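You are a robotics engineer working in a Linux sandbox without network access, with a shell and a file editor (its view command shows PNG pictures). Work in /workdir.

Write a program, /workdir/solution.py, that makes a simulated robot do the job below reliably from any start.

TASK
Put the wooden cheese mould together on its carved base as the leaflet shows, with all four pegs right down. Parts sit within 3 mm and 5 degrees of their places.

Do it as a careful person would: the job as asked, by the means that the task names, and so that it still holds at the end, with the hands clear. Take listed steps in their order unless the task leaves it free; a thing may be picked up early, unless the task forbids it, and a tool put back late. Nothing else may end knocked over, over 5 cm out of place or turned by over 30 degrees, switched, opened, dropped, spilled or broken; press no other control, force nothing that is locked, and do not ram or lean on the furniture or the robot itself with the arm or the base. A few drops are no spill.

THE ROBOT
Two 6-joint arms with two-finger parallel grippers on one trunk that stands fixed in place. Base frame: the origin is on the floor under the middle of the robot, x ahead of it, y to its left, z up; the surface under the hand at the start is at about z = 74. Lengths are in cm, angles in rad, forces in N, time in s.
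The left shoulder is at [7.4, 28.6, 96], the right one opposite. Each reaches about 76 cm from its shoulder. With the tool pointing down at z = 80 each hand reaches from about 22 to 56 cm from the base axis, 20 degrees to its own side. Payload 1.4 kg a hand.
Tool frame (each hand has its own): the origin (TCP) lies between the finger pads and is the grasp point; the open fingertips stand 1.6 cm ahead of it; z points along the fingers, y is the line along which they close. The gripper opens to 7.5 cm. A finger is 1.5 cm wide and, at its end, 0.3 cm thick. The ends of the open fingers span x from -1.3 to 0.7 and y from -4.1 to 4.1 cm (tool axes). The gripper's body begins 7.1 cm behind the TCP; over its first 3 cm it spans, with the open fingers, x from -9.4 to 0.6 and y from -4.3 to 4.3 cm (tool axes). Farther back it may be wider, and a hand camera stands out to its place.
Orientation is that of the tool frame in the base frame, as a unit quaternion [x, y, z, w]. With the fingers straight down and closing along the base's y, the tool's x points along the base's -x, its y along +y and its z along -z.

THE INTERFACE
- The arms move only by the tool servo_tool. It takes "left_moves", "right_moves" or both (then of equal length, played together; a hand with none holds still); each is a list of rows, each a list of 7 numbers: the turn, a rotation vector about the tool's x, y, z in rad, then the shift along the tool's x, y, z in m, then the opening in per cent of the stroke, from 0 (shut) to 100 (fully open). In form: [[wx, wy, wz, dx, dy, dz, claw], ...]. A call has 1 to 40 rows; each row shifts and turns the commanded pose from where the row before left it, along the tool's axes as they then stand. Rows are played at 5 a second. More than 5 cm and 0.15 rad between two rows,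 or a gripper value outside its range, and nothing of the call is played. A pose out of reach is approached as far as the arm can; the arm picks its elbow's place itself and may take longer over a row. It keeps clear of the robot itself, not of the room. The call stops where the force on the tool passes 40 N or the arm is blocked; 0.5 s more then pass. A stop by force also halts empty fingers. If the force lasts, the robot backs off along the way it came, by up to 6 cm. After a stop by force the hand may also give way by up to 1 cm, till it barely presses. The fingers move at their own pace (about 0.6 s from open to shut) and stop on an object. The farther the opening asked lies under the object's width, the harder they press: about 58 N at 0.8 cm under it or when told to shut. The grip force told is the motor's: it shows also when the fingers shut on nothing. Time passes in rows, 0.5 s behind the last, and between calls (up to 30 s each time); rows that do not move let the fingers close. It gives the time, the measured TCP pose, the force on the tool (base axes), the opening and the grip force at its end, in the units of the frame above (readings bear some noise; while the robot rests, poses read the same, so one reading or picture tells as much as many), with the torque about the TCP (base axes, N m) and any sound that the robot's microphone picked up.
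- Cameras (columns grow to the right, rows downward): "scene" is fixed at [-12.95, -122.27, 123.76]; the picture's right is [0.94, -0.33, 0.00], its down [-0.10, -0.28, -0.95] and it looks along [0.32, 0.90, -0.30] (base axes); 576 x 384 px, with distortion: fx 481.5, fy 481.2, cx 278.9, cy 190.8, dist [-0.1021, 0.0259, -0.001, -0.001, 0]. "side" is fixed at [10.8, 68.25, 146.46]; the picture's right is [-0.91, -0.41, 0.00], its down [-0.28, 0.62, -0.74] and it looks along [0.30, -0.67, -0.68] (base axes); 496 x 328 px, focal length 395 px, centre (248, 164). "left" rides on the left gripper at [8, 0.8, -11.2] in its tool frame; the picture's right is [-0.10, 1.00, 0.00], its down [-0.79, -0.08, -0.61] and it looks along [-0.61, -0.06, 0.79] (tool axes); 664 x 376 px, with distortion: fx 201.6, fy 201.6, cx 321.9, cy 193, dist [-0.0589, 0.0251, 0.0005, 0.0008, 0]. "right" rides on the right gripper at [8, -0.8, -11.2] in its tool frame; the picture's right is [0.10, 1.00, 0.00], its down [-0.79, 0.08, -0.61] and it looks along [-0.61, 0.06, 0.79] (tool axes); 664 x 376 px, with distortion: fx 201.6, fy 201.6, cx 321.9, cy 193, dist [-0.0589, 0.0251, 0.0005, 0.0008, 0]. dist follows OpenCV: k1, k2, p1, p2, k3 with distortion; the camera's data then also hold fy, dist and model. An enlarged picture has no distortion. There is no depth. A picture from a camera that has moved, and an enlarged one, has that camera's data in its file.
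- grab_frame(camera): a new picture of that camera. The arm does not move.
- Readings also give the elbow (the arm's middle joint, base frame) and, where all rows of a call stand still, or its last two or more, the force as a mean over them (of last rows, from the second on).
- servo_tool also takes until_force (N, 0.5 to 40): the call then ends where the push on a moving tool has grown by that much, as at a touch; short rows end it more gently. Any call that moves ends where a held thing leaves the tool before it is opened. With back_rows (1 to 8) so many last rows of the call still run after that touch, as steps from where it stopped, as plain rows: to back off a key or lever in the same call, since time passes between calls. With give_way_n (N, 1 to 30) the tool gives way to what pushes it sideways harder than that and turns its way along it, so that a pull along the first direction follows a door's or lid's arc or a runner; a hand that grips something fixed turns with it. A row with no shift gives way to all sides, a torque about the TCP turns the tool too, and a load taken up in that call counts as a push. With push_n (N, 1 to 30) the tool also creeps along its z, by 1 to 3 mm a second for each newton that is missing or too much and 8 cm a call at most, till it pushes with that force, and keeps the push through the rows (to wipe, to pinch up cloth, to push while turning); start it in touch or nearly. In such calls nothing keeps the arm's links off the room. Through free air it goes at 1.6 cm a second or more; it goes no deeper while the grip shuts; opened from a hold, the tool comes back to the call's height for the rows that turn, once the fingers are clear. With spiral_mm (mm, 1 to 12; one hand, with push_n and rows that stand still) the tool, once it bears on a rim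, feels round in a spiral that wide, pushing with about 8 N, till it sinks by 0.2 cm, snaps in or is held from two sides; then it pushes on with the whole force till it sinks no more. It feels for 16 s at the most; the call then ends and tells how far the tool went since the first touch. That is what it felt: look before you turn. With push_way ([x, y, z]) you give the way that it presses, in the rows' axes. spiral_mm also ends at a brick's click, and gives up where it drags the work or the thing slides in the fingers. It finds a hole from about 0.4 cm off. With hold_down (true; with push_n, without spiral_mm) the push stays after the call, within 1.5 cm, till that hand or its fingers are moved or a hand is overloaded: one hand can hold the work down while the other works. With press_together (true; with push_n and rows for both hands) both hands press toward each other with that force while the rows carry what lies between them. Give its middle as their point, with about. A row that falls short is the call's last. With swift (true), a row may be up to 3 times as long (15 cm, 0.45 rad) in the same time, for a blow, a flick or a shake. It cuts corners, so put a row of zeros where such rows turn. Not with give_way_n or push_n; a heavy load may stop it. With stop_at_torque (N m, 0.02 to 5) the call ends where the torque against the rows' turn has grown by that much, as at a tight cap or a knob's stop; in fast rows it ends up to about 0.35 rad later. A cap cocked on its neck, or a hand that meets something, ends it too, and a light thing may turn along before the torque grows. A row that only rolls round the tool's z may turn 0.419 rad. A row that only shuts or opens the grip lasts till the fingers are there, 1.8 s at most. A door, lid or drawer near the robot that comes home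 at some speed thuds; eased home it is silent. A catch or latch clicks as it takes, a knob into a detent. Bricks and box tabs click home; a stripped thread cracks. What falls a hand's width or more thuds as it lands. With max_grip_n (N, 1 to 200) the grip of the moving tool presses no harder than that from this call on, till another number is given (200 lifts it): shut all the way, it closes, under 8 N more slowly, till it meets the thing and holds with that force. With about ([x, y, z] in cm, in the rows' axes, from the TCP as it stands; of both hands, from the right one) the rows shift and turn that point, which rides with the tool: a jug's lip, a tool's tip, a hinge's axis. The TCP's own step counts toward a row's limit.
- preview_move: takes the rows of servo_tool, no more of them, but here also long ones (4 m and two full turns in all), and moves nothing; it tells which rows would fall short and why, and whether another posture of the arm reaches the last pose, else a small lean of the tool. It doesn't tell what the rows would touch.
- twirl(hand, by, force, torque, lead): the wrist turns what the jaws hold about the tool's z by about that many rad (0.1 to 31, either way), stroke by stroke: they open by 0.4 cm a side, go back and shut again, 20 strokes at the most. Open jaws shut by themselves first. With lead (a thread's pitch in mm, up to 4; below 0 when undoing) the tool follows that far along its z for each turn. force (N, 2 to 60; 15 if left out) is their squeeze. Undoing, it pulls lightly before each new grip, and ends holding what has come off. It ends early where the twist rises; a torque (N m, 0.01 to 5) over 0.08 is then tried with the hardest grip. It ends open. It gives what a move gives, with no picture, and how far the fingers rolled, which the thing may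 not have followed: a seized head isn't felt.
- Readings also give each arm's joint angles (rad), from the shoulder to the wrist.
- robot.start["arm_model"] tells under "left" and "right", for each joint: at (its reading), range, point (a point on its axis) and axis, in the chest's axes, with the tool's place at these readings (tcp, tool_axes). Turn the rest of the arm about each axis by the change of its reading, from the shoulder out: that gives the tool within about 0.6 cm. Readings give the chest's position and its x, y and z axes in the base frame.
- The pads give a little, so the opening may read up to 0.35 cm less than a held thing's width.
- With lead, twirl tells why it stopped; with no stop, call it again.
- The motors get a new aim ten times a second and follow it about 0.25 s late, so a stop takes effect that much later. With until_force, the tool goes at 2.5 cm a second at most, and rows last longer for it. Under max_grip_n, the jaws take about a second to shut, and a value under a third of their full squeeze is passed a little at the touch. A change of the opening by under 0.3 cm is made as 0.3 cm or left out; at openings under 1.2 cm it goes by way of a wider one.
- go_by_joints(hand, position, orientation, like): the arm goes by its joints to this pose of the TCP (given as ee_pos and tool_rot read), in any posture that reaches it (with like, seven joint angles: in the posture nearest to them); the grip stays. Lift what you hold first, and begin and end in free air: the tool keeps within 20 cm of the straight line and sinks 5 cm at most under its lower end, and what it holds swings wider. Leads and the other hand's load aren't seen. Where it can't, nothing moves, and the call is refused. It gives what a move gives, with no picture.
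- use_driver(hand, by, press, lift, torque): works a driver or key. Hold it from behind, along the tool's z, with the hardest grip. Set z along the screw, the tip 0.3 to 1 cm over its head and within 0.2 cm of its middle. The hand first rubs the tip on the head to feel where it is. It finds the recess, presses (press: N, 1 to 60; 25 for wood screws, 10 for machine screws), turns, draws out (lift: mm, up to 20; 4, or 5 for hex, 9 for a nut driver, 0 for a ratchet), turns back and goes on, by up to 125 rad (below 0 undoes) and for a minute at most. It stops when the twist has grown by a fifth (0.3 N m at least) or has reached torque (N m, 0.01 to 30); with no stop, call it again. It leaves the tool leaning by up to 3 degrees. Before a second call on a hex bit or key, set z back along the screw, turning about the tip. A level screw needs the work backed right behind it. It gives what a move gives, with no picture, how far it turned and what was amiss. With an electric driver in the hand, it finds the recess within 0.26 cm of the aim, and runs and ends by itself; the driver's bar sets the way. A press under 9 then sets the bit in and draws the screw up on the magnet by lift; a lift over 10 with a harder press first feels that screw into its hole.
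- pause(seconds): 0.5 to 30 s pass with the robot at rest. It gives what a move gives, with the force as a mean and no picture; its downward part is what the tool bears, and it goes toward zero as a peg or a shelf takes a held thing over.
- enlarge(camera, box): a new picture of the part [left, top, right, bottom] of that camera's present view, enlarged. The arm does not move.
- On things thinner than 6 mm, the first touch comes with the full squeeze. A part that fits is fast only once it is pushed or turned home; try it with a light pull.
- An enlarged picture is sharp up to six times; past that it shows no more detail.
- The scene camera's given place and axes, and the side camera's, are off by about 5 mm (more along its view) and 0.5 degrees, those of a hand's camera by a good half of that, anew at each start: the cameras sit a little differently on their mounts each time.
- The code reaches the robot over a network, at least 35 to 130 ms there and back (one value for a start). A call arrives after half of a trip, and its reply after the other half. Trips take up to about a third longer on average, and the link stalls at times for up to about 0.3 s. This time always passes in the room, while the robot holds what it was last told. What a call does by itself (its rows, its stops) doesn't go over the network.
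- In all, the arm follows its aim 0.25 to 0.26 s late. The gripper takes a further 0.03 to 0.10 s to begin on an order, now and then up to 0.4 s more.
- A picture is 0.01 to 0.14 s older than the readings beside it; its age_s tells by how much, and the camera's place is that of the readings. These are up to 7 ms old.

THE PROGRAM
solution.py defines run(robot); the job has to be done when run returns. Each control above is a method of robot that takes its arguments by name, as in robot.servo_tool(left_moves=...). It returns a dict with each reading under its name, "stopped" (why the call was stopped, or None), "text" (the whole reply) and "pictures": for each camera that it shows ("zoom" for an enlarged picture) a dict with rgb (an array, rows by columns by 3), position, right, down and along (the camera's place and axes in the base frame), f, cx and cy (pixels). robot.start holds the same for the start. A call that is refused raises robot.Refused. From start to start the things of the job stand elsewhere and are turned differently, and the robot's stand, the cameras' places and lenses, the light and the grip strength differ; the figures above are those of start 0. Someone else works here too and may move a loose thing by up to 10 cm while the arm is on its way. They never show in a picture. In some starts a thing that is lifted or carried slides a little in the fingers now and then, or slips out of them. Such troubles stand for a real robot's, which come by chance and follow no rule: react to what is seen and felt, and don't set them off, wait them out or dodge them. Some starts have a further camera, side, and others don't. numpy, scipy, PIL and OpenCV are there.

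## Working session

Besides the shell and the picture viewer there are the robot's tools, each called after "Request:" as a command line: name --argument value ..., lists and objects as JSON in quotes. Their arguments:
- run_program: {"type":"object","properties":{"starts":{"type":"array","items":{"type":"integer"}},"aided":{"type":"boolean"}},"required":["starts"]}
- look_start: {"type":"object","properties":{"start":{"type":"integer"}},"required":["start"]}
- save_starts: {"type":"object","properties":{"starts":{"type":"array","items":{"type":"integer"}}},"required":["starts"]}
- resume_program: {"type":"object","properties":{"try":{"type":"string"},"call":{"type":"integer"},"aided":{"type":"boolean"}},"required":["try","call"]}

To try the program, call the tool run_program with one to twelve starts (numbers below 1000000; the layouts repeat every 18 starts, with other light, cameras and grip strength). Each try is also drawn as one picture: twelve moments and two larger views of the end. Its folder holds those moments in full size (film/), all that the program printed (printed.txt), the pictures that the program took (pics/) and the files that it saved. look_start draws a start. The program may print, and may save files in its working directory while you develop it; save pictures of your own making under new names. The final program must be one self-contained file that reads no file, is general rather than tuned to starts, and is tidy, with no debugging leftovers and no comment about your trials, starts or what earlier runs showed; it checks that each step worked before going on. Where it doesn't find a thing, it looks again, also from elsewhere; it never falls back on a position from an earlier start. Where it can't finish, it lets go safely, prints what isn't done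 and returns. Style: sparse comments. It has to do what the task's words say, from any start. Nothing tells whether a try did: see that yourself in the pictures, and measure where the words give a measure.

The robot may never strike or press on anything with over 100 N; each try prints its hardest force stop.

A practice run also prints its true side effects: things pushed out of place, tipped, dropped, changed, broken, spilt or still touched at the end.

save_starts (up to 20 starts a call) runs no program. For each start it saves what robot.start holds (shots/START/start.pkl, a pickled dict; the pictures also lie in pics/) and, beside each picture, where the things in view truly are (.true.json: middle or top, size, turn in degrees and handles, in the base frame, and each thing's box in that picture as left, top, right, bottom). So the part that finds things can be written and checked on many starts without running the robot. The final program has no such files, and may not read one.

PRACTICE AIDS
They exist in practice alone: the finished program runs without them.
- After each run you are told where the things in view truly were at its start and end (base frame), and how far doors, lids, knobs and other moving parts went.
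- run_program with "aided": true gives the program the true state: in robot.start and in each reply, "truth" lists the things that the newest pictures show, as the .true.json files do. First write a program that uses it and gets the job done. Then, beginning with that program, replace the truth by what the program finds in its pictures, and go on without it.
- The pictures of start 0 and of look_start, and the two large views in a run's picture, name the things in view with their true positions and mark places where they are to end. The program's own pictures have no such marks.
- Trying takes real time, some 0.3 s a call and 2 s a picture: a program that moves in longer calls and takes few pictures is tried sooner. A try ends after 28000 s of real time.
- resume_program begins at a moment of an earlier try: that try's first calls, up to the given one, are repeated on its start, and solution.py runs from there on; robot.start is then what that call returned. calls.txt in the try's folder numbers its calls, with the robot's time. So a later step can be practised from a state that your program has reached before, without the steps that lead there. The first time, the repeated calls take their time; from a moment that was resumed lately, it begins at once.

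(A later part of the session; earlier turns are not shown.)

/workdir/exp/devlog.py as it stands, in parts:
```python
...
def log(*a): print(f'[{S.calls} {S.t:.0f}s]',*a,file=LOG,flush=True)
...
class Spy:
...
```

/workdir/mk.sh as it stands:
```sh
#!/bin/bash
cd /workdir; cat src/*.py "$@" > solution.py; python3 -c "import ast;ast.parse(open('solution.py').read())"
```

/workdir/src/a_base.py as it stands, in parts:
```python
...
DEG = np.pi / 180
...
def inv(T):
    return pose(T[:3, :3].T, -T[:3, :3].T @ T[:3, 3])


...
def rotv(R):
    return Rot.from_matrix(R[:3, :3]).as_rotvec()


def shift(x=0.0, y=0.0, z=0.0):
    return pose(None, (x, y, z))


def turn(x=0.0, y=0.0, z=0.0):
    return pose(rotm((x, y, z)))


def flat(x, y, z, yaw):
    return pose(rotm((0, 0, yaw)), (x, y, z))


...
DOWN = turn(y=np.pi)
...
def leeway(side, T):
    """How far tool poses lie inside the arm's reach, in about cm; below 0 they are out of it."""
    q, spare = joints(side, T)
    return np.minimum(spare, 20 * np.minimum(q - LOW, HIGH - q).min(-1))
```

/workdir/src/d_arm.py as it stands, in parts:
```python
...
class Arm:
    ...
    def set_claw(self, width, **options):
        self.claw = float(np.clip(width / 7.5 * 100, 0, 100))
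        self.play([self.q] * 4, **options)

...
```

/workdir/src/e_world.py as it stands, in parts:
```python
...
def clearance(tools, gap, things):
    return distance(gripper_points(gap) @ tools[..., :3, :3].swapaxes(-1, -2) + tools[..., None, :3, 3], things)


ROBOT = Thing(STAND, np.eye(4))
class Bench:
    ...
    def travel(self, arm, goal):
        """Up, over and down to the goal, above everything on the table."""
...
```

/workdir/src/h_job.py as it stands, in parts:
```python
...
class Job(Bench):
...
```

```bash
cd /workdir && ls runs/026_start0 | head -50; cut -c1-220 runs/026_start0/log.txt | head -230
```

```text
calls.txt
film
film.png
fit005.jpg
fit007.jpg
fit014.jpg
fit016.jpg
fit026.jpg
fit030.jpg
fit033.jpg
fit036.jpg
fit038.jpg
fit044.jpg
fit046.jpg
fit054.jpg
fit058.jpg
fit061.jpg
fit063.jpg
fit065.jpg
fit070.jpg
fit072.jpg
fit079.jpg
fit081.jpg
fit083.jpg
fit088.jpg
fit092.jpg
fit094.jpg
fit097.jpg
fit099.jpg
fit102.jpg
fit104.jpg
fit106.jpg
fit110.jpg
fit112.jpg
fit114.jpg
fit117.jpg
fit119.jpg
fit124.jpg
fit126.jpg
fit130.jpg
fit134.jpg
log.txt
pics
printed.txt
solution.py
states.pkl
[1 0s] cal left [0.18 0.10 0.09 0.05 0.05 0.09]
[2 0s] cal right [-0.01  0.00 -0.37  0.11  0.03 -0.04]
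[2 0s] MOVE tenon wall [23.10 23.00] seat [ 0.00 -5.82] risk 0.3 left skew 0 hold [-0.12  0.00  4.99] tilt 10 yaw -7
[5 11s] look left tenon wall 0.91 [ 23.01  23.35 -56.03] err [0.13] [ 1.20 -3.17] f 323 
[6 13s]    slide miss [ 0.35 -0.24  0.23] [-0.63 -0.86 -0.24] F [0.3, -0.2, -1.4]
[7 13s] look left tenon wall 0.89 [ 23.02  23.31 -56.15] err [-0.00] [ 1.35 -3.78] f 318 
[8 14s]    settle True 1 [-0.02 -0.09 -0.09] [ 0.10  1.36 -0.28]
[9 17s]    slide miss [ 0.37 -0.19  0.29] [-0.48 -0.84 -0.07] F [1.3, -1.5, -0.3]
[10 18s]    settle True 1 [-0.15 -0.01 -0.20] [ 0.10  0.86 -0.07]
[11 20s]    claw 0 1.52
[12 22s]    slide miss [ 0.15 -0.01 -0.03] [ 0.05 -0.04  0.20] F [-1.1, 0.8, -1.1]
[12 22s] >> put_tenon
[14 30s] look left base 0.95 [ 41.92  -6.75 172.78] err [-0.49] [ 1.71 -3.41] f 276 
[14 30s]        HELD tenon 0.97 [   0.91   -5.30    2.73    4.90    1.60 -179.69] true-est [-0.01  0.11 -0.01] grip [0.04 0.01 5.20]
[15 32s]    slide miss [ 0.28 -0.15  0.67] [-0.53 -0.82 -0.08] F [-0.3, -0.2, -1.6]
[16 32s] look left base 0.96 [ 41.90  -6.76 172.80] err [-0.45] [ 1.56 -3.57] f 293 
[16 32s]        HELD tenon 0.97 [   0.31   -6.13    1.96    4.18    0.47 -179.98] true-est [0.03 0.11 0.05] grip [ 0.04 -0.00  5.20]
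[22 39s]    settle True 6 [-0.07  0.05 -0.35] [0.23 0.62 0.10]
[23 41s]    sink 0.60 [-0.26  0.25 -0.43] F [0.0, -0.4, -0.8]
[24 43s]    slide miss [ 0.16 -0.26 -0.09] [-0.56 -0.36  0.06] F [-0.3, 0.6, -0.1]
[26 44s] look left base 0.92 [ 41.92  -6.77 172.82] err [-0.41] [ 1.63 -3.53] f 293 
[26 44s]        HELD tenon 0.96 [  0.19  -5.87   1.51   4.65   0.19 179.96] true-est [-0.00  0.11  0.00] grip [0.04 0.00 5.18]
[27 46s]    slide miss [ 0.16 -0.06 -0.12] [-0.28 -0.25 -0.13] F [-1.0, -0.1, 0.2]
[28 48s]    press [-0.00 -0.00 -4.00] moved [-0.04  0.08 -0.10] F [0.7, -1.5, 7.5]
[30 49s] look left base 0.96 [ 41.90  -6.74 172.80] err [-0.38] [ 1.55 -3.57] f 295 
[30 49s]        HELD tenon 0.97 [   0.15   -5.87    1.42    0.17    0.18 -179.94] true-est [-0.05  0.13 -0.02] grip [0.04 0.00 5.18]
[30 49s] >> release
[31 51s]    claw 3.2 3.22
[32 53s]    slide miss [ 0.15 -0.12  0.47] [-0.36 -0.44  0.01] F [-0.6, 0.6, 0.2]
[33 53s] look left base 0.96 [ 41.90  -6.74 172.71] err [-0.36] [ 1.78 -3.54] f 329 
[33 53s]             tenon 0.99 [   0.16   -5.85    1.37   -0.45   -0.07 -179.88] true-est [-0.05  0.04  0.03]
[33 53s] MOVE tenon wall [ 30.80 -44.80] seat [0.00 5.82] risk 0.0 right skew 0 hold [-0.06  0.00  5.00] tilt 5 yaw -7
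[36 62s] look right tenon wall 0.88 [ 30.40 -45.24 -20.17] err [-0.11] [2.24 0.76] f 314 
[37 64s]    slide miss [ 0.21 -0.19  0.08] [-0.38 -0.33  0.17] F [-0.2, -0.3, -0.7]
[38 64s] look right tenon wall 0.90 [ 30.40 -45.18 -20.07] err [-0.14] [2.49 0.82] f 311 
[39 65s]    settle True 1 [ 0.07 -0.04  0.14] [-0.48  0.14  0.47]
[40 68s]    slide miss [ 0.10 -0.08  0.08] [-0.19 -0.38  0.01] F [-0.4, -1.0, -0.2]
[41 69s]    claw 0 1.52
[42 72s]    slide miss [ 0.12 -0.14  0.19] [ 0.02 -0.09 -0.02] F [-0.9, 0.6, -0.1]
[42 72s] >> put_tenon
[44 77s] look right base 0.95 [ 41.78  -6.97 173.74] err [-0.21] [2.35 0.71] f 268 
[44 77s]             tenon 0.94 [   0.16   -5.82    1.44    0.73    0.01 -179.86] true-est [-0.05 -0.05 -0.04]
[44 77s]        HELD tenon 0.91 [  0.29   5.51   4.26   4.13   0.25 179.00] true-est [ 0.03 -0.04  0.05] grip [-0.23  0.01  4.91]
[45 79s]    slide miss [ 0.20 -0.01  0.16] [ 0.17 -0.42 -0.01] F [0.8, 0.2, -0.6]
[46 79s] look right base 0.92 [ 41.76  -6.94 173.84] err [-0.23] [2.34 0.72] f 282 
[46 79s]             tenon 0.95 [   0.15   -5.83    1.45    1.09    0.02 -179.88] true-est [-0.04 -0.06 -0.05]
[46 79s]        HELD tenon 0.98 [  0.22   5.71   2.42   3.74   0.33 179.89] true-est [-0.01 -0.04  0.09] grip [-0.23  0.01  4.89]
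[47 81s]    settle True 1 [-0.06 -0.10 -0.42] [0.13 0.27 0.10]
[48 83s]    sink 0.67 [-0.21 -0.02 -0.48] F [-1.3, -0.2, 2.2]
[49 85s]    slide miss [ 0.08 -0.32 -0.54] [-0.13 -0.12 -0.44] F [0.8, 0.9, 5.1]
[50 87s]    slide miss [ 0.01 -0.60 -0.55] [-0.69 -0.05 -0.50] F [0.9, 1.4, 4.9]
[51 90s]    slide miss [-0.03 -0.86 -0.51] [-1.27 -0.03 -0.42] F [-1.2, 1.3, 2.7]
[52 92s]    slide miss [-0.13 -1.06 -0.29] [-2.05  0.36 -0.22] F [-0.8, 1.6, 0.2]
[54 94s] look right base 0.92 [ 41.73  -7.10 174.00] err [-0.27] [2.49 0.68] f 281 
[54 94s]             tenon 0.93 [   0.16   -5.83    1.45    1.26    0.06 -179.79] true-est [ 0.06 -0.05 -0.05]
[54 94s]        HELD tenon 0.97 [ -0.00   5.81   1.64   6.58  -0.29 179.99] true-est [ 0.05 -0.10  0.08] grip [-0.23  0.01  4.91]
[55 96s]    slide miss [-0.07 -0.07 -0.06] [-0.04  0.16 -0.08] F [-0.7, 0.4, -1.2]
[56 97s]    press [-0.00 -0.00 -4.00] moved [-0.03  0.02 -0.10] F [0.7, -0.2, 6.9]
[58 98s] look right base 0.92 [ 41.70  -7.02 174.19] err [-0.23] [2.41 0.71] f 277 
[58 98s]             tenon 0.92 [   0.18   -5.82    1.47    1.09    0.07 -179.85] true-est [ 0.03 -0.05 -0.07]
[58 98s]        HELD tenon 0.99 [ -0.09   5.85   1.38  -0.02  -0.15 179.87] true-est [-0.01 -0.12  0.02] grip [-0.23  0.01  4.91]
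[58 98s] >> release
[59 100s]    claw 3.2 3.22
[60 103s]    slide miss [0.22 0.07 0.41] [ 0.15 -0.50 -0.14] F [0.3, -0.2, -0.7]
[61 103s] look right base 0.96 [ 41.65  -6.99 174.47] err [-0.25] [2.03 0.81] f 307 
[61 103s]             tenon 0.94 [   0.16   -5.84    1.45    0.81    0.03 -179.86] true-est [ 0.05 -0.02 -0.05]
[61 103s]             tenon 0.98 [ -0.10   5.85   1.38   0.29  -0.13 179.72] true-est [-0.02 -0.03  0.02]
[61 103s] MOVE slotted wall [ 33.10 -26.10] seat [-5.80  0.00] risk 0.4 right skew 0 hold [-0.24  0.00  4.96] tilt 20 yaw 84
[63 107s] look right slotted wall 0.98 [ 33.15 -26.01 -30.00] err [-0.51] [0.87 0.09] f 328 
[64 109s]    slide miss [0.17 0.07 0.13] [ 0.43 -0.66 -0.01] F [-0.2, 0.4, 0.3]
[65 109s] look right slotted wall 0.96 [ 33.12 -25.99 -30.20] err [-0.29] [1.96 0.51] f 322 
[66 112s]    slide miss [0.20 0.05 0.06] [ 0.09 -0.72 -0.02] F [-0.2, -0.3, 1.1]
[67 113s]    claw 0 1.56
[68 116s]    slide miss [ 0.15  0.01 -0.01] [-0.02 -0.17 -0.03] F [-0.4, -0.8, -0.9]
[68 116s] >> put_slotted
[70 124s] look right base 0.90 [ 41.93  -7.13 174.11] err [-0.54] [2.05 2.38] f 274 
[70 124s]             tenon 0.86 [  0.11  -5.82   1.38   0.25   0.15 179.99] true-est [ 0.11 -0.01  0.02]
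[70 124s]             tenon 0.94 [  0.23   5.81   1.41   0.12   0.28 179.81] true-est [ 0.08 -0.03 -0.01]
[70 124s]        HELD slott 1.00 [-10.72   0.14   3.29   2.52   1.22 -89.15] true-est [0.06 0.01 0.01] grip [-0.38  0.01  4.93]
[71 126s]    slide miss [0.48 0.28 0.68] [ 0.72 -1.37 -0.24] F [-0.4, 0.2, -0.9]
[72 126s] look right base 0.91 [ 41.92  -7.03 174.12] err [-0.53] [1.90 2.41] f 286 
[72 126s]             tenon 0.84 [  0.13  -5.82   1.35   0.11   0.16 179.90] true-est [ 0.09 -0.00  0.05]
[72 126s]             tenon 0.91 [  0.28   5.80   1.41  -0.01   0.34 179.88] true-est [ 0.03 -0.02 -0.01]
[72 126s]        HELD slott 1.00 [-10.02   0.46   1.33   0.98   0.34 -89.75] true-est [0.04 0.03 0.07] grip [-0.38  0.01  4.95]
[77 134s]    settle True 5 [ 0.09 -0.03 -0.18] [ 0.32 -0.34 -0.22]
[78 135s]    sink 0.43 [-0.20  0.01 -0.32] F [-0.7, 0.0, 1.2]
[79 135s] look right base 0.91 [ 41.91  -7.07 174.01] err [-0.50] [1.92 2.36] f 285 
[79 135s]             tenon 0.84 [  0.13  -5.82   1.35   0.04   0.20 179.93] true-est [0.09 0.00 0.05]
[79 135s]             tenon 0.91 [  0.28   5.79   1.40  -0.03   0.41 179.91] true-est [ 0.04 -0.01  0.00]
[79 135s]        HELD slott 0.99 [-10.00  -0.03   1.30   0.43   0.31 -89.50] true-est [0.05 0.03 0.10] grip [-0.38  0.01  4.95]
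[80 138s]    slide miss [-0.73  0.02 -0.29] [ 0.24  1.71 -0.42] F [1.3, 0.8, 1.4]
[81 138s] look right base 0.91 [ 41.87  -6.94 173.85] err [-0.57] [1.76 2.39] f 281 
[81 138s]             tenon 0.80 [  0.11  -5.82   1.35   0.11   0.21 179.90] true-est [ 0.11 -0.01  0.05]
[81 138s]             tenon 0.92 [  0.27   5.79   1.41  -0.05   0.41 179.92] true-est [ 0.05 -0.01 -0.01]
[81 138s]        HELD slott 1.00 [ -9.57   0.04   1.38  -2.04   0.11 -89.36] true-est [0.08 0.03 0.12] grip [-0.38  0.01  4.96]
[82 140s]    slide miss [ 0.15  0.14 -0.03] [ 0.50 -0.09  0.06] F [-1.1, 0.0, -0.6]
[83 140s] look right base 0.91 [ 41.98  -7.14 173.82] err [-0.54] [1.90 2.39] f 287 
[83 140s]             tenon 0.84 [  0.15  -5.82   1.35   0.06   0.20 179.88] true-est [0.07 0.00 0.05]
[83 140s]             tenon 0.93 [  0.28   5.79   1.39  -0.01   0.39 179.91] true-est [ 0.04 -0.01  0.01]
[83 140s]        HELD slott 1.00 [-10.30  -0.03   2.07  -0.23   0.25 -89.92] true-est [ 0.02 -0.01  0.13] grip [-0.38  0.00  4.96]
[86 144s]    settle True 3 [-0.02  0.04 -0.14] [ 0.03 -0.46  0.07]
[87 146s]    sink 0.39 [-0.12 -0.05 -0.24] F [-1.0, -0.5, 1.2]
[88 146s] look right base 0.92 [ 41.92  -7.09 174.00] err [-0.51] [1.82 2.39] f 286 
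[88 146s]             tenon 0.83 [  0.14  -5.83   1.35   0.09   0.19 179.85] true-est [0.08 0.00 0.05]
[88 146s]             tenon 0.91 [  0.28   5.80   1.42  -0.06   0.39 179.91] true-est [ 0.04 -0.01 -0.02]
[88 146s]        HELD slott 1.00 [-10.24   0.19   1.35   0.54   0.10 -90.29] true-est [ 0.08 -0.02  0.05] grip [-0.38  0.01  4.95]
[91 150s]    settle True 3 [-0.04  0.02 -0.01] [ 0.17 -0.86  0.05]
[92 150s] look right base 0.91 [ 41.92  -7.10 174.00] err [-0.54] [1.86 2.38] f 287 
[92 150s]             tenon 0.83 [  0.16  -5.83   1.35   0.05   0.19 179.85] true-est [0.06 0.01 0.05]
[92 150s]             tenon 0.89 [  0.28   5.79   1.41  -0.03   0.39 179.92] true-est [ 0.04 -0.01 -0.01]
[92 150s]        HELD slott 1.00 [-10.11   0.01   1.34   0.62   0.10 -89.98] true-est [ 0.07 -0.03  0.06] grip [-0.38  0.00  4.96]
[93 151s]    settle True 1 [-0.03  0.06  0.03] [ 0.18 -0.96  0.06]
[94 151s] look right base 0.91 [ 41.93  -7.13 173.94] err [-0.53] [1.85 2.38] f 287 
[94 151s]             tenon 0.84 [  0.15  -5.83   1.35   0.08   0.20 179.83] true-est [0.07 0.01 0.05]
[94 151s]             tenon 0.91 [  0.28   5.79   1.41  -0.04   0.40 179.92] true-est [ 0.04 -0.01 -0.01]
[94 151s]        HELD slott 1.00 [-10.08   0.03   1.33   0.68   0.15 -89.96] true-est [0.04 0.05 0.07] grip [-0.38  0.00  4.96]
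[95 153s]    settle True 1 [0.06 0.01 0.03] [ 0.16 -1.18 -0.03]
[96 155s]    slide miss [-0.64  0.12 -0.24] [ 0.17  1.44 -0.17] F [0.5, -0.1, -1.0]
[97 155s] look right base 0.92 [ 41.86  -6.95 173.97] err [-0.56] [1.69 2.45] f 282 
[97 155s]             tenon 0.81 [  0.17  -5.82   1.34   0.22   0.24 179.66] true-est [ 0.05 -0.01  0.06]
[97 155s]             tenon 0.93 [  0.26   5.80   1.43  -0.10   0.40 179.93] true-est [ 0.06 -0.01 -0.03]
[97 155s]        HELD slott 1.00 [ -9.54   0.18   1.41  -1.86  -0.04 -89.79] true-est [ 0.05 -0.03  0.09] grip [-0.39  0.00  4.96]
[98 157s]    slide miss [ 0.04  0.05 -0.11] [ 0.13  0.06 -0.16] F [-2.7, -1.0, -0.4]
[99 157s] look right base 0.89 [ 41.92  -7.11 173.91] err [-0.54] [1.89 2.33] f 287 
[99 157s]             tenon 0.84 [  0.16  -5.83   1.36   0.03   0.18 179.79] true-est [0.06 0.01 0.04]
[99 157s]             tenon 0.93 [  0.27   5.80   1.40   0.01   0.38 179.81] true-est [ 0.05 -0.02  0.00]
[99 157s]        HELD slott 1.00 [-10.37  -0.11   2.16  -0.35  -0.16 -89.73] true-est [0.08 0.05 0.14] grip [-0.38  0.00  4.97]
[100 159s]    settle True 1 [ 0.08 -0.02 -0.15] [ 0.35 -0.47 -0.25]
[101 161s]    sink 0.40 [-0.08 -0.03 -0.30] F [-1.1, -1.1, -0.3]
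[102 161s] look right base 0.91 [ 41.96  -7.12 173.93] err [-0.51] [1.93 2.38] f 285 
[102 161s]             tenon 0.84 [  0.17  -5.83   1.35   0.03   0.19 179.81] true-est [0.05 0.01 0.05]
[102 161s]             tenon 0.90 [  0.28   5.79   1.40   0.02   0.38 179.84] true-est [ 0.03 -0.01  0.00]
[102 161s]        HELD slott 1.00 [-10.05   0.07   1.31   0.53   0.35 -89.73] true-est [0.09 0.03 0.09] grip [-0.38  0.01  4.95]
[103 164s]    slide miss [-0.59  0.03 -0.21] [ 0.38  1.39 -0.33] F [2.1, 0.1, 0.9]
[104 164s] look right base 0.92 [ 41.89  -6.99 173.92] err [-0.55] [1.81 2.42] f 282 
[104 164s]             tenon 0.81 [  0.17  -5.83   1.35   0.06   0.26 179.59] true-est [0.05 0.01 0.05]
[104 164s]             tenon 0.93 [  0.27   5.79   1.41  -0.07   0.42 179.85] true-est [ 0.05 -0.01 -0.01]
[104 164s]        HELD slott 1.00 [ -9.46   0.12   1.36  -1.74   0.23 -89.65] true-est [0.08 0.06 0.04] grip [-0.38  0.01  4.96]
[105 166s]    slide miss [ 0.08 -0.02 -0.12] [ 0.11 -0.12  0.04] F [-2.6, -0.9, -0.7]
[106 166s] look right base 0.90 [ 41.93  -7.13 173.91] err [-0.54] [1.91 2.36] f 287 
[106 166s]             tenon 0.85 [  0.21  -5.83   1.35   0.01   0.20 179.77] true-est [0.11 0.03 0.05]
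[106 166s]             tenon 0.92 [  0.28   5.79   1.39  -0.02   0.40 179.83] true-est [ 0.04 -0.01  0.01]
[106 166s]        HELD slott 1.00 [-10.33  -0.16   2.16  -0.17  -0.10 -89.93] true-est [0.06 0.00 0.14] grip [-0.38  0.00  4.96]
[108 169s]    settle True 2 [ 0.01 -0.12 -0.13] [ 0.33 -0.58 -0.06]
[109 171s]    sink 0.38 [-0.11  0.05 -0.26] F [0.0, -0.2, -0.2]
[110 171s] look right base 0.92 [ 41.88  -7.03 174.10] err [-0.53] [1.95 2.36] f 286 
[110 171s]             tenon 0.85 [  0.21  -5.84   1.35  -0.01   0.21 179.80] true-est [0.11 0.03 0.05]
[110 171s]             tenon 0.90 [  0.29   5.79   1.39  -0.02   0.42 179.84] true-est [ 0.03 -0.01  0.01]
[110 171s]        HELD slott 1.00 [-10.11  -0.03   1.29   0.60   0.29 -89.96] true-est [0.07 0.02 0.11] grip [-0.38  0.01  4.96]
[111 172s]    settle True 1 [-0.10 -0.01  0.01] [ 0.27 -0.95  0.05]
[112 172s] look right base 0.91 [ 41.88  -7.01 174.08] err [-0.54] [1.86 2.38] f 287 
[112 172s]             tenon 0.84 [  0.21  -5.84   1.35   0.01   0.21 179.78] true-est [0.11 0.03 0.05]
[112 172s]             tenon 0.89 [  0.29   5.79   1.39   0.00   0.42 179.85] true-est [ 0.03 -0.01  0.01]
[112 172s]        HELD slott 1.00 [-10.10  -0.03   1.29   0.62   0.28 -89.94] true-est [0.06 0.02 0.11] grip [-0.38  0.00  4.96]
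[113 174s]    settle True 1 [-0.08  0.00  0.02] [ 0.36 -1.02  0.02]
[114 174s] look right base 0.92 [ 41.88  -7.01 174.07] err [-0.54] [1.87 2.37] f 287 
[114 174s]             tenon 0.84 [  0.21  -5.84   1.35  -0.00   0.22 179.81] true-est [0.12 0.03 0.05]
[114 174s]             tenon 0.91 [  0.29   5.79   1.39  -0.01   0.42 179.85] true-est [ 0.03 -0.01  0.01]
[114 174s]        HELD slott 1.00 [-10.06  -0.03   1.29   0.73   0.30 -89.92] true-est [0.02 0.02 0.11] grip [-0.38  0.00  4.96]
[115 175s]    settle True 1 [-0.03  0.02  0.03] [ 0.38 -1.12  0.00]
[116 177s]    slide miss [-0.52  0.11 -0.27] [ 0.13  1.19 -0.09] F [2.6, 0.8, 0.4]
[117 177s] look right base 0.93 [ 41.87  -6.95 173.93] err [-0.56] [1.75 2.39] f 283 
[117 177s]             tenon 0.83 [  0.26  -5.83   1.35   0.01   0.26 179.57] true-est [0.06 0.03 0.05]
[117 177s]             tenon 0.95 [  0.27   5.79   1.42  -0.06   0.41 179.85] true-est [ 0.05 -0.01 -0.02]
[117 177s]        HELD slott 1.00 [ -9.30   0.08   1.40  -1.55  -0.01 -89.74] true-est [0.04 0.00 0.10] grip [-0.38  0.01  4.96]
[118 180s]    slide miss [ 0.18  0.04 -0.13] [ 0.22  0.03 -0.05] F [-1.6, -0.3, -0.7]
[119 180s] look right base 0.91 [ 41.99  -7.21 173.74] err [-0.54] [1.97 2.38] f 287 
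[119 180s]             tenon 0.86 [  0.34  -5.83   1.35   0.06   0.23 179.77] true-est [0.09 0.03 0.05]
[119 180s]             tenon 0.91 [   0.30    5.75    1.38    0.01    0.39 -179.82] true-est [0.02 0.03 0.02]
[119 180s]        HELD slott 1.00 [-10.08  -0.23   2.18  -0.23  -0.12 -89.68] true-est [0.12 0.01 0.12] grip [-0.38  0.01  4.96]
[122 184s]    settle True 3 [-0.13  0.04 -0.12] [-0.29 -0.31  0.15]
[123 186s]    sink 0.37 [-0.15 -0.14 -0.21] F [-0.2, 0.2, 0.2]
[124 186s] look right base 0.92 [ 41.95  -7.16 173.85] err [-0.49] [1.87 2.36] f 286 
[124 186s]             tenon 0.83 [  0.33  -5.83   1.35   0.05   0.20 179.77] true-est [0.09 0.04 0.05]
[124 186s]             tenon 0.89 [   0.31    5.75    1.41   -0.02    0.40 -179.79] true-est [ 0.01  0.03 -0.01]
[124 186s]        HELD slott 1.00 [-10.17   0.21   1.37   0.40  -0.09 -90.27] true-est [0.08 0.06 0.13] grip [-0.38  0.01  4.95]
[125 187s]    settle True 1 [0.05 0.02 0.04] [ 0.10 -0.92 -0.09]
[126 187s] look right base 0.92 [ 41.93  -7.08 173.98] err [-0.51] [1.92 2.38] f 287 
[126 187s]             tenon 0.83 [  0.33  -5.84   1.35  -0.01   0.18 179.77] true-est [0.08 0.04 0.05]
[126 187s]             tenon 0.94 [   0.30    5.75    1.40   -0.03    0.40 -179.78] true-est [0.02 0.03 0.00]
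[126 187s]        HELD slott 1.00 [ -9.92   0.09   1.35   0.68  -0.01 -90.00] true-est [0.07 0.01 0.15] grip [-0.39  0.00  4.96]
[129 190s]    settle False 3 [-0.01  0.11  0.04] [-0.08 -0.93 -0.01]
[130 190s] look right base 0.92 [ 41.94  -7.09 174.02] err [-0.52] [1.88 2.45] f 287 
[130 190s]             tenon 0.83 [  0.33  -5.84   1.35  -0.01   0.21 179.80] true-est [0.09 0.04 0.05]
[130 190s]             tenon 0.93 [   0.31    5.75    1.40   -0.03    0.41 -179.78] true-est [ 0.01  0.03 -0.00]
[130 190s]        HELD slott 1.00 [ -9.92   0.06   1.36   0.70  -0.06 -89.98] true-est [0.07 0.04 0.14] grip [-0.39  0.00  4.96]
[132 192s]    settle True 2 [0.05 0.02 0.03] [-0.01 -0.97 -0.08]
[133 195s]    slide miss [-0.40  0.03 -0.24] [ 0.19  0.99 -0.31] F [2.0, 0.1, 0.5]
[134 195s] look right base 0.92 [ 41.84  -6.95 173.94] err [-0.54] [1.78 2.39] f 283 
[134 195s]             tenon 0.83 [  0.36  -5.83   1.35   0.01   0.29 179.54] true-est [0.07 0.04 0.05]
[134 195s]             tenon 0.93 [  0.31   5.78   1.42  -0.10   0.43 179.74] true-est [ 0.01  0.00 -0.02]
[134 195s]        HELD slott 0.99 [ -9.18   0.08   1.39  -1.36   0.02 -89.59] true-est [0.03 0.02 0.11] grip [-0.39  0.00  4.96]
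[134 195s] TROUBLE a slotted wall does not go over the tenons
```

```bash
cd /workdir && cut -c1-240 runs/026_start3/log.txt; cut -c1-240 runs/026_start13/log.txt
```

```text
[1 0s] cal left [0.08 0.29 0.04 0.13 0.02 0.07]
[2 0s] cal right [ 0.10  0.03 -0.94  0.21  0.07 -0.01]
[2 0s] MOVE tenon wall [19.00 22.00] seat [ 0.00 -5.82] risk 6.0 left skew 12 hold [-1.68  0.00  4.98] tilt 15 yaw -53
[5 11s] look left tenon wall 0.65 [ 18.99  22.49 -92.72] err [-0.33] [ 0.86 -3.22] f 362 
[6 14s]    slide miss [ 0.13 -0.06 -2.34] [-0.10  0.04 -1.85] F [-0.1, 0.0, 0.2]
[7 14s] look left tenon wall 0.64 [ 18.86  22.47 -92.58] err [-0.45] [ 0.90 -3.72] f 354 
[12 20s]    settle False 5 [ 0.06 -0.26 -3.45] [-0.62 -1.95 -0.76]
[13 22s]    slide miss [-0.19 -0.26 -6.18] [-0.73 -1.49 -1.47] F [0.3, 0.2, 0.9]
[18 26s]    settle False 5 [-0.17 -0.26 -6.13] [-0.74 -1.53 -1.46]
[19 27s]    claw 0 0.0
[19 27s] TROUBLE the left hand missed the tenon wall
[1 0s] cal left [-0.04 -0.04 -0.61  0.20 -0.05  0.01]
[2 0s] cal right [ 0.01 -0.23  0.01  0.17  0.12  0.16]
[2 0s] MOVE tenon wall [19.60 13.80] seat [ 0.00 -5.82] risk 4.0 left skew 12 hold [-0.00  0.00  5.00] tilt 0 yaw -79
[5 12s] look left tenon wall 0.62 [19.15 13.40 89.38] err [-0.17] [ 2.73 -0.17] f 326 
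[6 15s]    slide miss [ 0.32 -0.08 -2.17] [0.57 0.30 0.49] F [-1.0, -0.2, -0.2]
[7 15s] look left tenon wall 0.66 [19.18 13.45 89.53] err [-0.19] [ 2.93 -0.06] f 327 
[12 22s]    settle False 5 [ 0.41 -0.43 -2.36] [-1.93 -1.64 -0.14]
[13 23s]    slide miss [-0.13 -0.48 -6.12] [-1.65 -1.38  0.03] F [0.8, 0.2, -0.5]
[18 27s]    settle False 5 [-0.07 -0.51 -6.12] [-1.64 -1.44  0.05]
[19 28s]    claw 0 0.0
[19 28s] TROUBLE the left hand missed the tenon wall
```

```bash
cd /workdir && cut -c1-300 runs/026_start3/calls.txt | head -30; cat runs/026_start3/printed.txt | head; ls exp; ls runs
```

```text
1 0.1 s enlarge
2 0.2 s enlarge
3 5.7 s servo_tool
4 10.9 s servo_tool
5 10.9 s enlarge
6 13.5 s servo_tool
7 13.6 s enlarge
8 15.1 s servo_tool
9 16.5 s servo_tool
10 17.8 s servo_tool
11 19.2 s servo_tool
12 20.5 s servo_tool
13 22.3 s servo_tool
14 23.1 s servo_tool
15 23.8 s servo_tool
16 24.6 s servo_tool
17 25.3 s servo_tool
18 26.1 s servo_tool
19 27.4 s servo_tool
20 27.5 s grab_frame
21 27.5 s grab_frame
22 27.6 s grab_frame
TROUBLE the left hand missed the tenon wall 19
p12.85 p14.37 p16.73 p19.62 s22.42 s27.96 t27.41 t35.17
common.py
devlog.py
e1.py
e10.py
e11.py
e12.py
e13.py
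e14.py
e15.py
e2.py
e3.py
e4.py
e5.py
e6.py
e7.py
e8.py
e9.py
old_job.txt
002_start0
003_start0
004_start0
005_start0
006_start0
007_start2
008_start0
009_start0
010_start0
011_start0
011_start5
012_start0
012_start5
013_start0
013_start5
014_start0
015_start0
016_start0
017_start0
018_start0
018_start1
018_start10
018_start11
018_start2
018_start3
018_start4
018_start5
018_start6
018_start7
018_start8
018_start9
019_start0
020_start0
021_start0
022_start0
022_start8
023_start0
024_start2
025_start2
026_start0
026_start13
026_start15
026_start3
026_start6
026_start9
```

View /workdir/runs/026_start3/film.png

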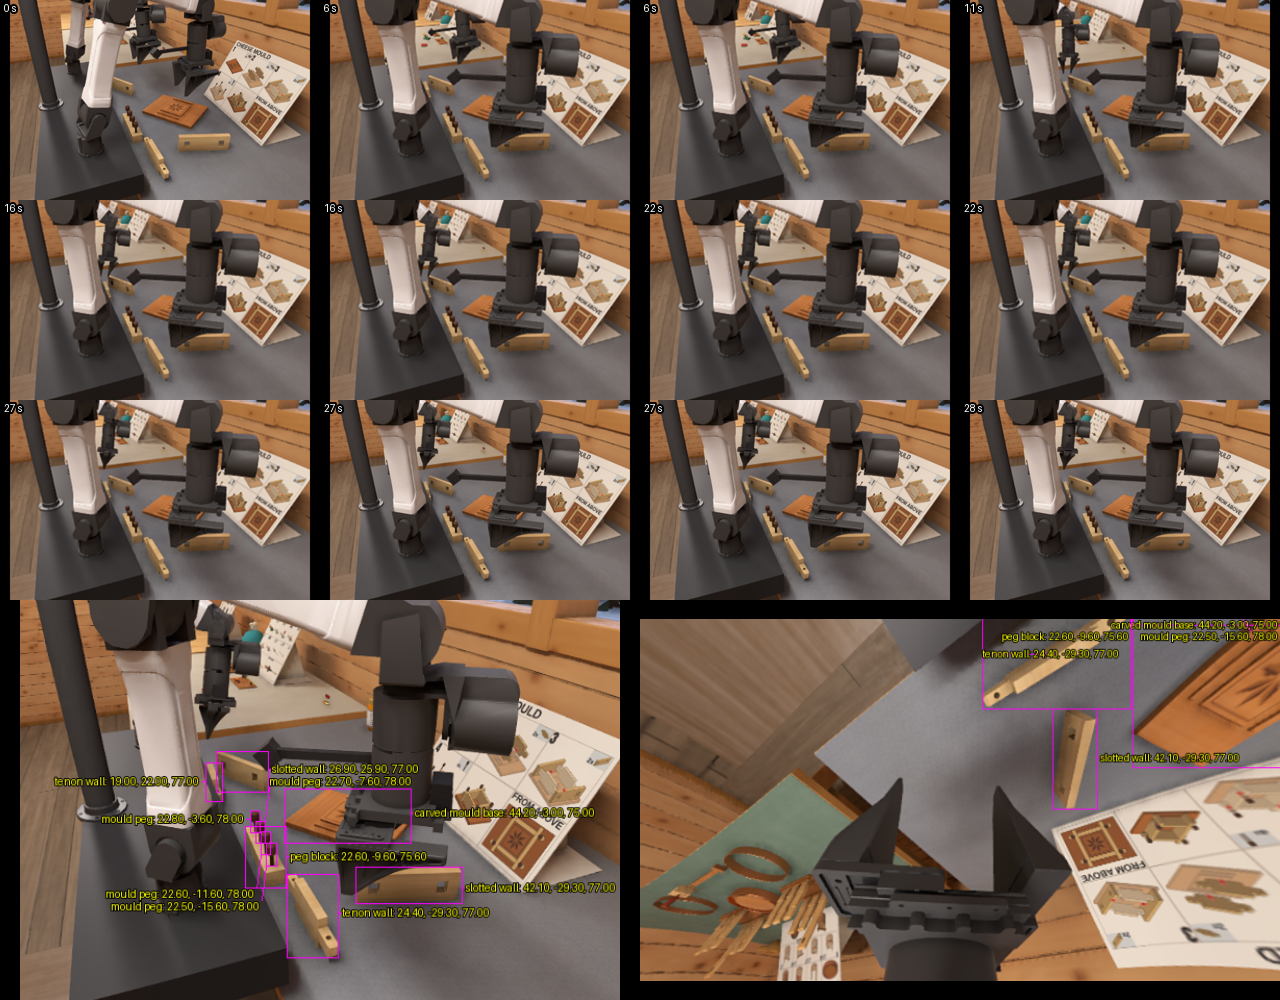

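```bash
cd /workdir && cat exp/e14.py exp/e15.py; cat runs/025_start2/printed.txt | head -60; cat runs/024_start2/printed.txt | head -40
```

```text
def run(robot):
    r=Spy(robot);job=Job(r);out=[]
    arm=job.arms[1];arm.claw=0
    rng=np.random.default_rng(1)
    job.travel(arm,flat(52,-42,78,0.2)@DOWN@turn(y=-0.2))
    arm.slide(shift(z=-3.5)@arm.T)
    q0=arm.q.copy();J=jacobian(-1,q0,(0,0,1.4));J[:3]/=100
    for k in range(24):
        w=np.r_[rng.normal(0,2.5,2),-rng.uniform(8,25),rng.normal(0,.08,3)]
        qc=q0+J.T@w/(80,80,80,12,12,12)
        arm.play([qc]*4)
        out.append((qc,arm.q.copy(),S.reply['right_force'],S.reply['right_ft_torque']))
    pickle.dump(out,open('log.pkl','wb'))
    arm.play([q0]*3);arm.slide(shift(z=5)@arm.T)
import re
def run(robot):
    r=Spy(robot);job=Job(r)
    arm=job.arms[0]
    def row(A,B,claw):
        s=inv(A)@B;return [*map(float,rotv(s)),*map(float,s[:3,3]/100),claw]
    job.park(job.arms[1])
    gap=2.9
    arm.claw=gap/.075;job.travel(arm,flat(32,10,88,0)@DOWN);arm.set_claw(gap)
    for x,z,yaw,tilt in ((22,81.5,0,0),(22,81.5,-45,0),(22,81.5,-45,20),(25,81.5,-90,10),(25,81.5,-120,10),(22,88,-45,0),(22,94,-45,0),(30,81.5,-45,0),(30,81.5,-90,20),(30,81.5,0,20),(30,88,20,0),(40,81.5,-45,30)):
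        def P(y): return shift(x,y,z)@turn(z=yaw*DEG)@DOWN@turn(y=-tilt*DEG)
        ys=np.arange(14,-24,-1.0);Ts=[arm.command,shift(5)@P(14)]+[P(y) for y in ys]
        p=r.preview_move(left_moves=[row(a,b,arm.claw) for a,b in zip(Ts,Ts[1:])])
        m=re.search(r'[Rr]ows? (\d+)',p['text'])
        y=ys[max(int(m.group(1))-3,0)] if m else -24
        log((x,z,yaw,tilt),'last ok y %.1f'%y,'clear %.1f'%job.clearance(P(y),gap),'lee %.1f'%leeway(1,P(y)),joints(1,P(y))[0]/DEG,p['text'][p['text'].find('('):][:60].replace('\n',' '))
```

View /workdir/runs/026_start3/fit007.jpg

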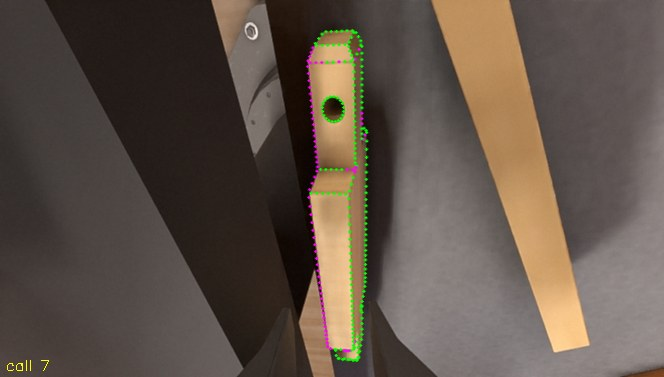

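```bash
cd /workdir && cat > exp/e16.py <<'EOF'
import re
def run(robot):
    r=Spy(robot);job=Job(r)
    arm=job.arms[0]
    def row(A,B,claw):
        s=inv(A)@B;return [*map(float,rotv(s)),*map(float,s[:3,3]/100),claw]
    for gap in (3.2,2.2):
      arm.claw=gap/.075;job.travel(arm,flat(26,20,88,-1.5)@DOWN);arm.set_claw(gap)
      for y,yaw,tilt,skew,z in ((22,-90,15,0,79),(22,-90,15,6,79),(22,-90,15,12,79),(22,-90,15,18,79),(22,-90,15,24,79),(22,-90,0,12,79),(22,-90,30,12,79),(22,-90,15,12,79.8),(22,-90,15,6,79.8),(14,-90,0,12,79),(14,-90,15,12,79),(22,-90,15,12,85),(22,-90,15,12,84)):
        def P(x): return shift(x,y,z)@turn(y=skew*DEG)@turn(z=yaw*DEG)@DOWN@turn(y=-tilt*DEG)
        xs=np.arange(22.2,15,-0.2);Ts=[arm.command,shift(z=5)@P(25)]+[P(x) for x in xs]
        p=r.preview_move(left_moves=[row(a,b,arm.claw) for a,b in zip(Ts,Ts[1:])])
        m=re.search(r'[Rr]ows? (\d+)',p['text'])
        x=xs[max(int(m.group(1))-3,0)] if m else 0
        log(gap,(y,yaw,tilt,skew,z),'last ok x %.1f'%x,'clear %.2f'%clearance(P(x),gap,[ROBOT]),'lee %.1f'%leeway(1,P(x)),p['text'][:200].replace('\n',' '))
    log(p['text'],list(p))
EOF
./mk.sh exp/devlog.py exp/e16.py
```

```text
(no output)
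```

Request:
run_program --starts '[3]' --aided true

```text
start 3: the program ran to its end; ended at 11 s after 30 calls; force stops 0; side effects: none; picture: runs/027_start3/film.png
truly, at the start (base frame, cm): carved mould base middle [44.2, -3.0, 75.0], turned 127.0 degrees; tenon wall middle [19.0, 22.0, 77.0], turned -92.0 degrees; slotted wall middle [26.9, 25.9, 77.0], turned 29.0 degrees; tenon wall middle [24.4, -29.3, 77.0], turned -89.0 degrees; slotted wall middle [42.1, -29.3, 77.0], turned 70.0 degrees; mould peg middle [22.8, -3.6, 78.0], turned -92.0 degrees; mould peg middle [22.7, -7.6, 78.0], turned -92.0 degrees; mould peg middle [22.6, -11.6, 78.0], turned -92.0 degrees; mould peg middle [22.5, -15.6, 78.0], turned -92.0 degrees; peg block middle [22.6, -9.6, 75.6], turned -92.0 degrees; leaflet middle [72.4, -15.8, 87.3], turned -93.0 degrees
truly, at the end (base frame, cm): carved mould base middle [44.2, -3.0, 75.0], turned 127.0 degrees; tenon wall middle [19.0, 22.0, 77.0], turned -92.0 degrees; slotted wall middle [26.9, 25.9, 77.0], turned 29.0 degrees; tenon wall middle [24.4, -29.3, 77.0], turned -89.0 degrees; slotted wall middle [42.1, -29.3, 77.0], turned 70.0 degrees; mould peg middle [22.8, -3.6, 78.0], turned -92.0 degrees; mould peg middle [22.7, -7.6, 78.0], turned -92.0 degrees; mould peg middle [22.6, -11.6, 78.0], turned -92.0 degrees; mould peg middle [22.5, -15.6, 78.0], turned -92.0 degrees; peg block middle [22.6, -9.6, 75.6], turned -92.0 degrees; leaflet middle [72.4, -15.8, 87.3], turned -93.0 degrees
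```

```bash
cd /workdir && cut -c1-290 runs/027_start3/log.txt
```

```text
[2 7s]    claw 3.2 3.15
[3 7s] 3.2 (22, -90, 15, 0, 79) last ok x 20.4 clear 0.38 lee 5.5 left hand would fall short: row 12, 13, 14, 15, 16, 17, 18, 19, 20, 21, 22, 23, 24, 25, 26, 27, 28, 29, 30, 31, 32, 33, 34, 35, 36, 37 (row 12: the arm would meet the robot's body; short by 0.4 cm and
[4 7s] 3.2 (22, -90, 15, 6, 79) last ok x 19.8 clear 0.33 lee 6.8 left hand would fall short: row 15, 16, 17, 18, 19, 20, 21, 22, 23, 24, 25, 26, 27, 28, 29, 30, 31, 32, 33, 34, 35, 36, 37 (row 15: the arm would meet the robot's body; short by 0.4 cm and 0.0 rad; no
[5 7s] 3.2 (22, -90, 15, 12, 79) last ok x 19.2 clear 0.24 lee 8.1 left hand would fall short: row 18, 19, 20, 21, 22, 23, 24, 25, 26, 27, 28, 29, 30, 31, 32, 33, 34, 35, 36, 37 (row 18: the arm would meet the robot's body; short by 0.5 cm and 0.0 rad; no clear postu
[6 7s] 3.2 (22, -90, 15, 18, 79) last ok x 18.6 clear -0.02 lee 9.3 left hand would fall short: row 21, 22, 23, 24, 25, 26, 27, 28, 29, 30, 31, 32, 33, 34, 35, 36, 37 (row 21: the arm would meet the robot's body; short by 0.4 cm and 0.0 rad; no clear posture reaches t
[7 7s] 3.2 (22, -90, 15, 24, 79) last ok x 18.2 clear -0.50 lee 10.7 left hand would fall short: row 23, 24, 25, 26, 27, 28, 29, 30, 31, 32, 33, 34, 35, 36, 37 (row 23: the arm would meet the robot's body; short by 0.4 cm and 0.0 rad; no clear posture reaches the last 
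[8 7s] 3.2 (22, -90, 0, 12, 79) last ok x 19.2 clear 0.30 lee 10.1 left hand would fall short: row 18, 19, 20, 21, 22, 23, 24, 25, 26, 27, 28, 29, 30, 31, 32, 33, 34, 35, 36, 37 (row 18: the arm would meet the robot's body; short by 0.4 cm and 0.0 rad; no clear postu
[9 7s] 3.2 (22, -90, 30, 12, 79) last ok x 19.4 clear 0.31 lee 6.9 left hand would fall short: row 17, 18, 19, 20, 21, 22, 23, 24, 25, 26, 27, 28, 29, 30, 31, 32, 33, 34, 35, 36, 37 (row 17: the arm would meet the robot's body; short by 0.4 cm and 0.0 rad; no clear p
[10 7s] 3.2 (22, -90, 15, 12, 79.8) last ok x 19.2 clear 0.42 lee 8.3 left hand would fall short: row 18, 19, 20, 21, 22, 23, 24, 25, 26, 27, 28, 29, 30, 31, 32, 33, 34, 35, 36, 37 (row 18: the arm would meet the robot's body; short by 0.5 cm and 0.0 rad; no clear postu
[11 7s] 3.2 (22, -90, 15, 6, 79.8) last ok x 19.8 clear 0.35 lee 7.1 left hand would fall short: row 15, 16, 17, 18, 19, 20, 21, 22, 23, 24, 25, 26, 27, 28, 29, 30, 31, 32, 33, 34, 35, 36, 37 (row 15: the arm would meet the robot's body; short by 0.4 cm and 0.0 rad; no
[12 7s] 3.2 (14, -90, 0, 12, 79) last ok x 19.2 clear 0.30 lee 14.6 left hand would fall short: row 18, 19, 20, 21, 22, 23, 24, 25, 26, 27, 28, 29, 30, 31, 32, 33, 34, 35, 36, 37 (row 18: the arm would meet the robot's body; short by 0.5 cm and 0.0 rad; no clear postu
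[13 7s] 3.2 (14, -90, 15, 12, 79) last ok x 19.2 clear 0.24 lee 11.0 left hand would fall short: row 18, 19, 20, 21, 22, 23, 24, 25, 26, 27, 28, 29, 30, 31, 32, 33, 34, 35, 36, 37 (row 18: the arm would meet the robot's body; short by 0.5 cm and 0.0 rad; no clear postu
[14 7s] 3.2 (22, -90, 15, 12, 85) last ok x 18.4 clear -0.12 lee 10.1 left hand would fall short: row 22, 23, 24, 25, 26, 27, 28, 29, 30, 31, 32, 33, 34, 35, 36, 37 (row 22: the arm would meet the robot's body; short by 0.5 cm and 0.0 rad; no clear posture reaches the l
[15 7s] 3.2 (22, -90, 15, 12, 84) last ok x 18.4 clear -0.12 lee 9.6 left hand would fall short: row 22, 23, 24, 25, 26, 27, 28, 29, 30, 31, 32, 33, 34, 35, 36, 37 (row 22: the arm would meet the robot's body; short by 0.5 cm and 0.0 rad; no clear posture reaches the l
[17 10s]    claw 2.2 2.14
[18 10s] 2.2 (22, -90, 15, 0, 79) last ok x 19.8 clear 0.35 lee 5.1 left hand would fall short: row 15, 16, 17, 18, 19, 20, 21, 22, 23, 24, 25, 26, 27, 28, 29, 30, 31, 32, 33, 34, 35, 36, 37 (row 15: the arm would meet the robot's body; short by 0.4 cm and 0.0 rad; no
[19 10s] 2.2 (22, -90, 15, 6, 79) last ok x 19.2 clear 0.22 lee 6.4 left hand would fall short: row 18, 19, 20, 21, 22, 23, 24, 25, 26, 27, 28, 29, 30, 31, 32, 33, 34, 35, 36, 37 (row 18: the arm would meet the robot's body; short by 0.5 cm and 0.0 rad; no clear postu
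[20 10s] 2.2 (22, -90, 15, 12, 79) last ok x 18.8 clear 0.33 lee 7.8 left hand would fall short: row 20, 21, 22, 23, 24, 25, 26, 27, 28, 29, 30, 31, 32, 33, 34, 35, 36, 37 (row 20: the arm would meet the robot's body; short by 0.4 cm and 0.0 rad; no clear posture reach
[21 10s] 2.2 (22, -90, 15, 18, 79) last ok x 18.2 clear 0.05 lee 9.0 left hand would fall short: row 23, 24, 25, 26, 27, 28, 29, 30, 31, 32, 33, 34, 35, 36, 37 (row 23: the arm would meet the robot's body; short by 0.4 cm and 0.0 rad; no clear posture reaches the last 
[22 10s] 2.2 (22, -90, 15, 24, 79) last ok x 17.8 clear -0.45 lee 10.4 left hand would fall short: row 25, 26, 27, 28, 29, 30, 31, 32, 33, 34, 35, 36, 37 (row 25: the arm would meet the robot's body; short by 0.4 cm and 0.0 rad; no clear posture reaches the last pose fro
[23 10s] 2.2 (22, -90, 0, 12, 79) last ok x 18.8 clear 0.39 lee 9.9 left hand would fall short: row 20, 21, 22, 23, 24, 25, 26, 27, 28, 29, 30, 31, 32, 33, 34, 35, 36, 37 (row 20: the arm would meet the robot's body; short by 0.4 cm and 0.0 rad; no clear posture reach
[24 10s] 2.2 (22, -90, 30, 12, 79) last ok x 19.0 clear 0.38 lee 6.6 left hand would fall short: row 19, 20, 21, 22, 23, 24, 25, 26, 27, 28, 29, 30, 31, 32, 33, 34, 35, 36, 37 (row 19: the arm would meet the robot's body; short by 0.3 cm and 0.0 rad; no clear posture r
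[25 10s] 2.2 (22, -90, 15, 12, 79.8) last ok x 18.8 clear 0.46 lee 8.0 left hand would fall short: row 20, 21, 22, 23, 24, 25, 26, 27, 28, 29, 30, 31, 32, 33, 34, 35, 36, 37 (row 20: the arm would meet the robot's body; short by 0.4 cm and 0.0 rad; no clear posture reach
[26 10s] 2.2 (22, -90, 15, 6, 79.8) last ok x 19.2 clear 0.24 lee 6.7 left hand would fall short: row 18, 19, 20, 21, 22, 23, 24, 25, 26, 27, 28, 29, 30, 31, 32, 33, 34, 35, 36, 37 (row 18: the arm would meet the robot's body; short by 0.5 cm and 0.0 rad; no clear postu
[27 10s] 2.2 (14, -90, 0, 12, 79) last ok x 18.8 clear 0.39 lee 14.4 left hand would fall short: row 20, 21, 22, 23, 24, 25, 26, 27, 28, 29, 30, 31, 32, 33, 34, 35, 36, 37 (row 20: the arm would meet the robot's body; short by 0.4 cm and 0.0 rad; no clear posture reach
[28 10s] 2.2 (14, -90, 15, 12, 79) last ok x 18.8 clear 0.33 lee 10.8 left hand would fall short: row 20, 21, 22, 23, 24, 25, 26, 27, 28, 29, 30, 31, 32, 33, 34, 35, 36, 37 (row 20: the arm would meet the robot's body; short by 0.4 cm and 0.0 rad; no clear posture reach
[29 10s] 2.2 (22, -90, 15, 12, 85) last ok x 18.0 clear -0.03 lee 9.9 left hand would fall short: row 24, 25, 26, 27, 28, 29, 30, 31, 32, 33, 34, 35, 36, 37 (row 24: the arm would meet the robot's body; short by 0.4 cm and 0.0 rad; no clear posture reaches the last pose
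[30 10s] 2.2 (22, -90, 15, 12, 84) last ok x 18.0 clear -0.03 lee 9.3 left hand would fall short: row 24, 25, 26, 27, 28, 29, 30, 31, 32, 33, 34, 35, 36, 37 (row 24: the arm would meet the robot's body; short by 0.4 cm and 0.0 rad; no clear posture reaches the last pose
[30 10s] left hand would fall short: row 24, 25, 26, 27, 28, 29, 30, 31, 32, 33, 34, 35, 36, 37 (row 24: the arm would meet the robot's body; short by 0.4 cm and 0.0 rad; no clear posture reaches the last pose from here) ['stopped', 'text', 'left hand would fall short', 'truth', 'pictures'
```

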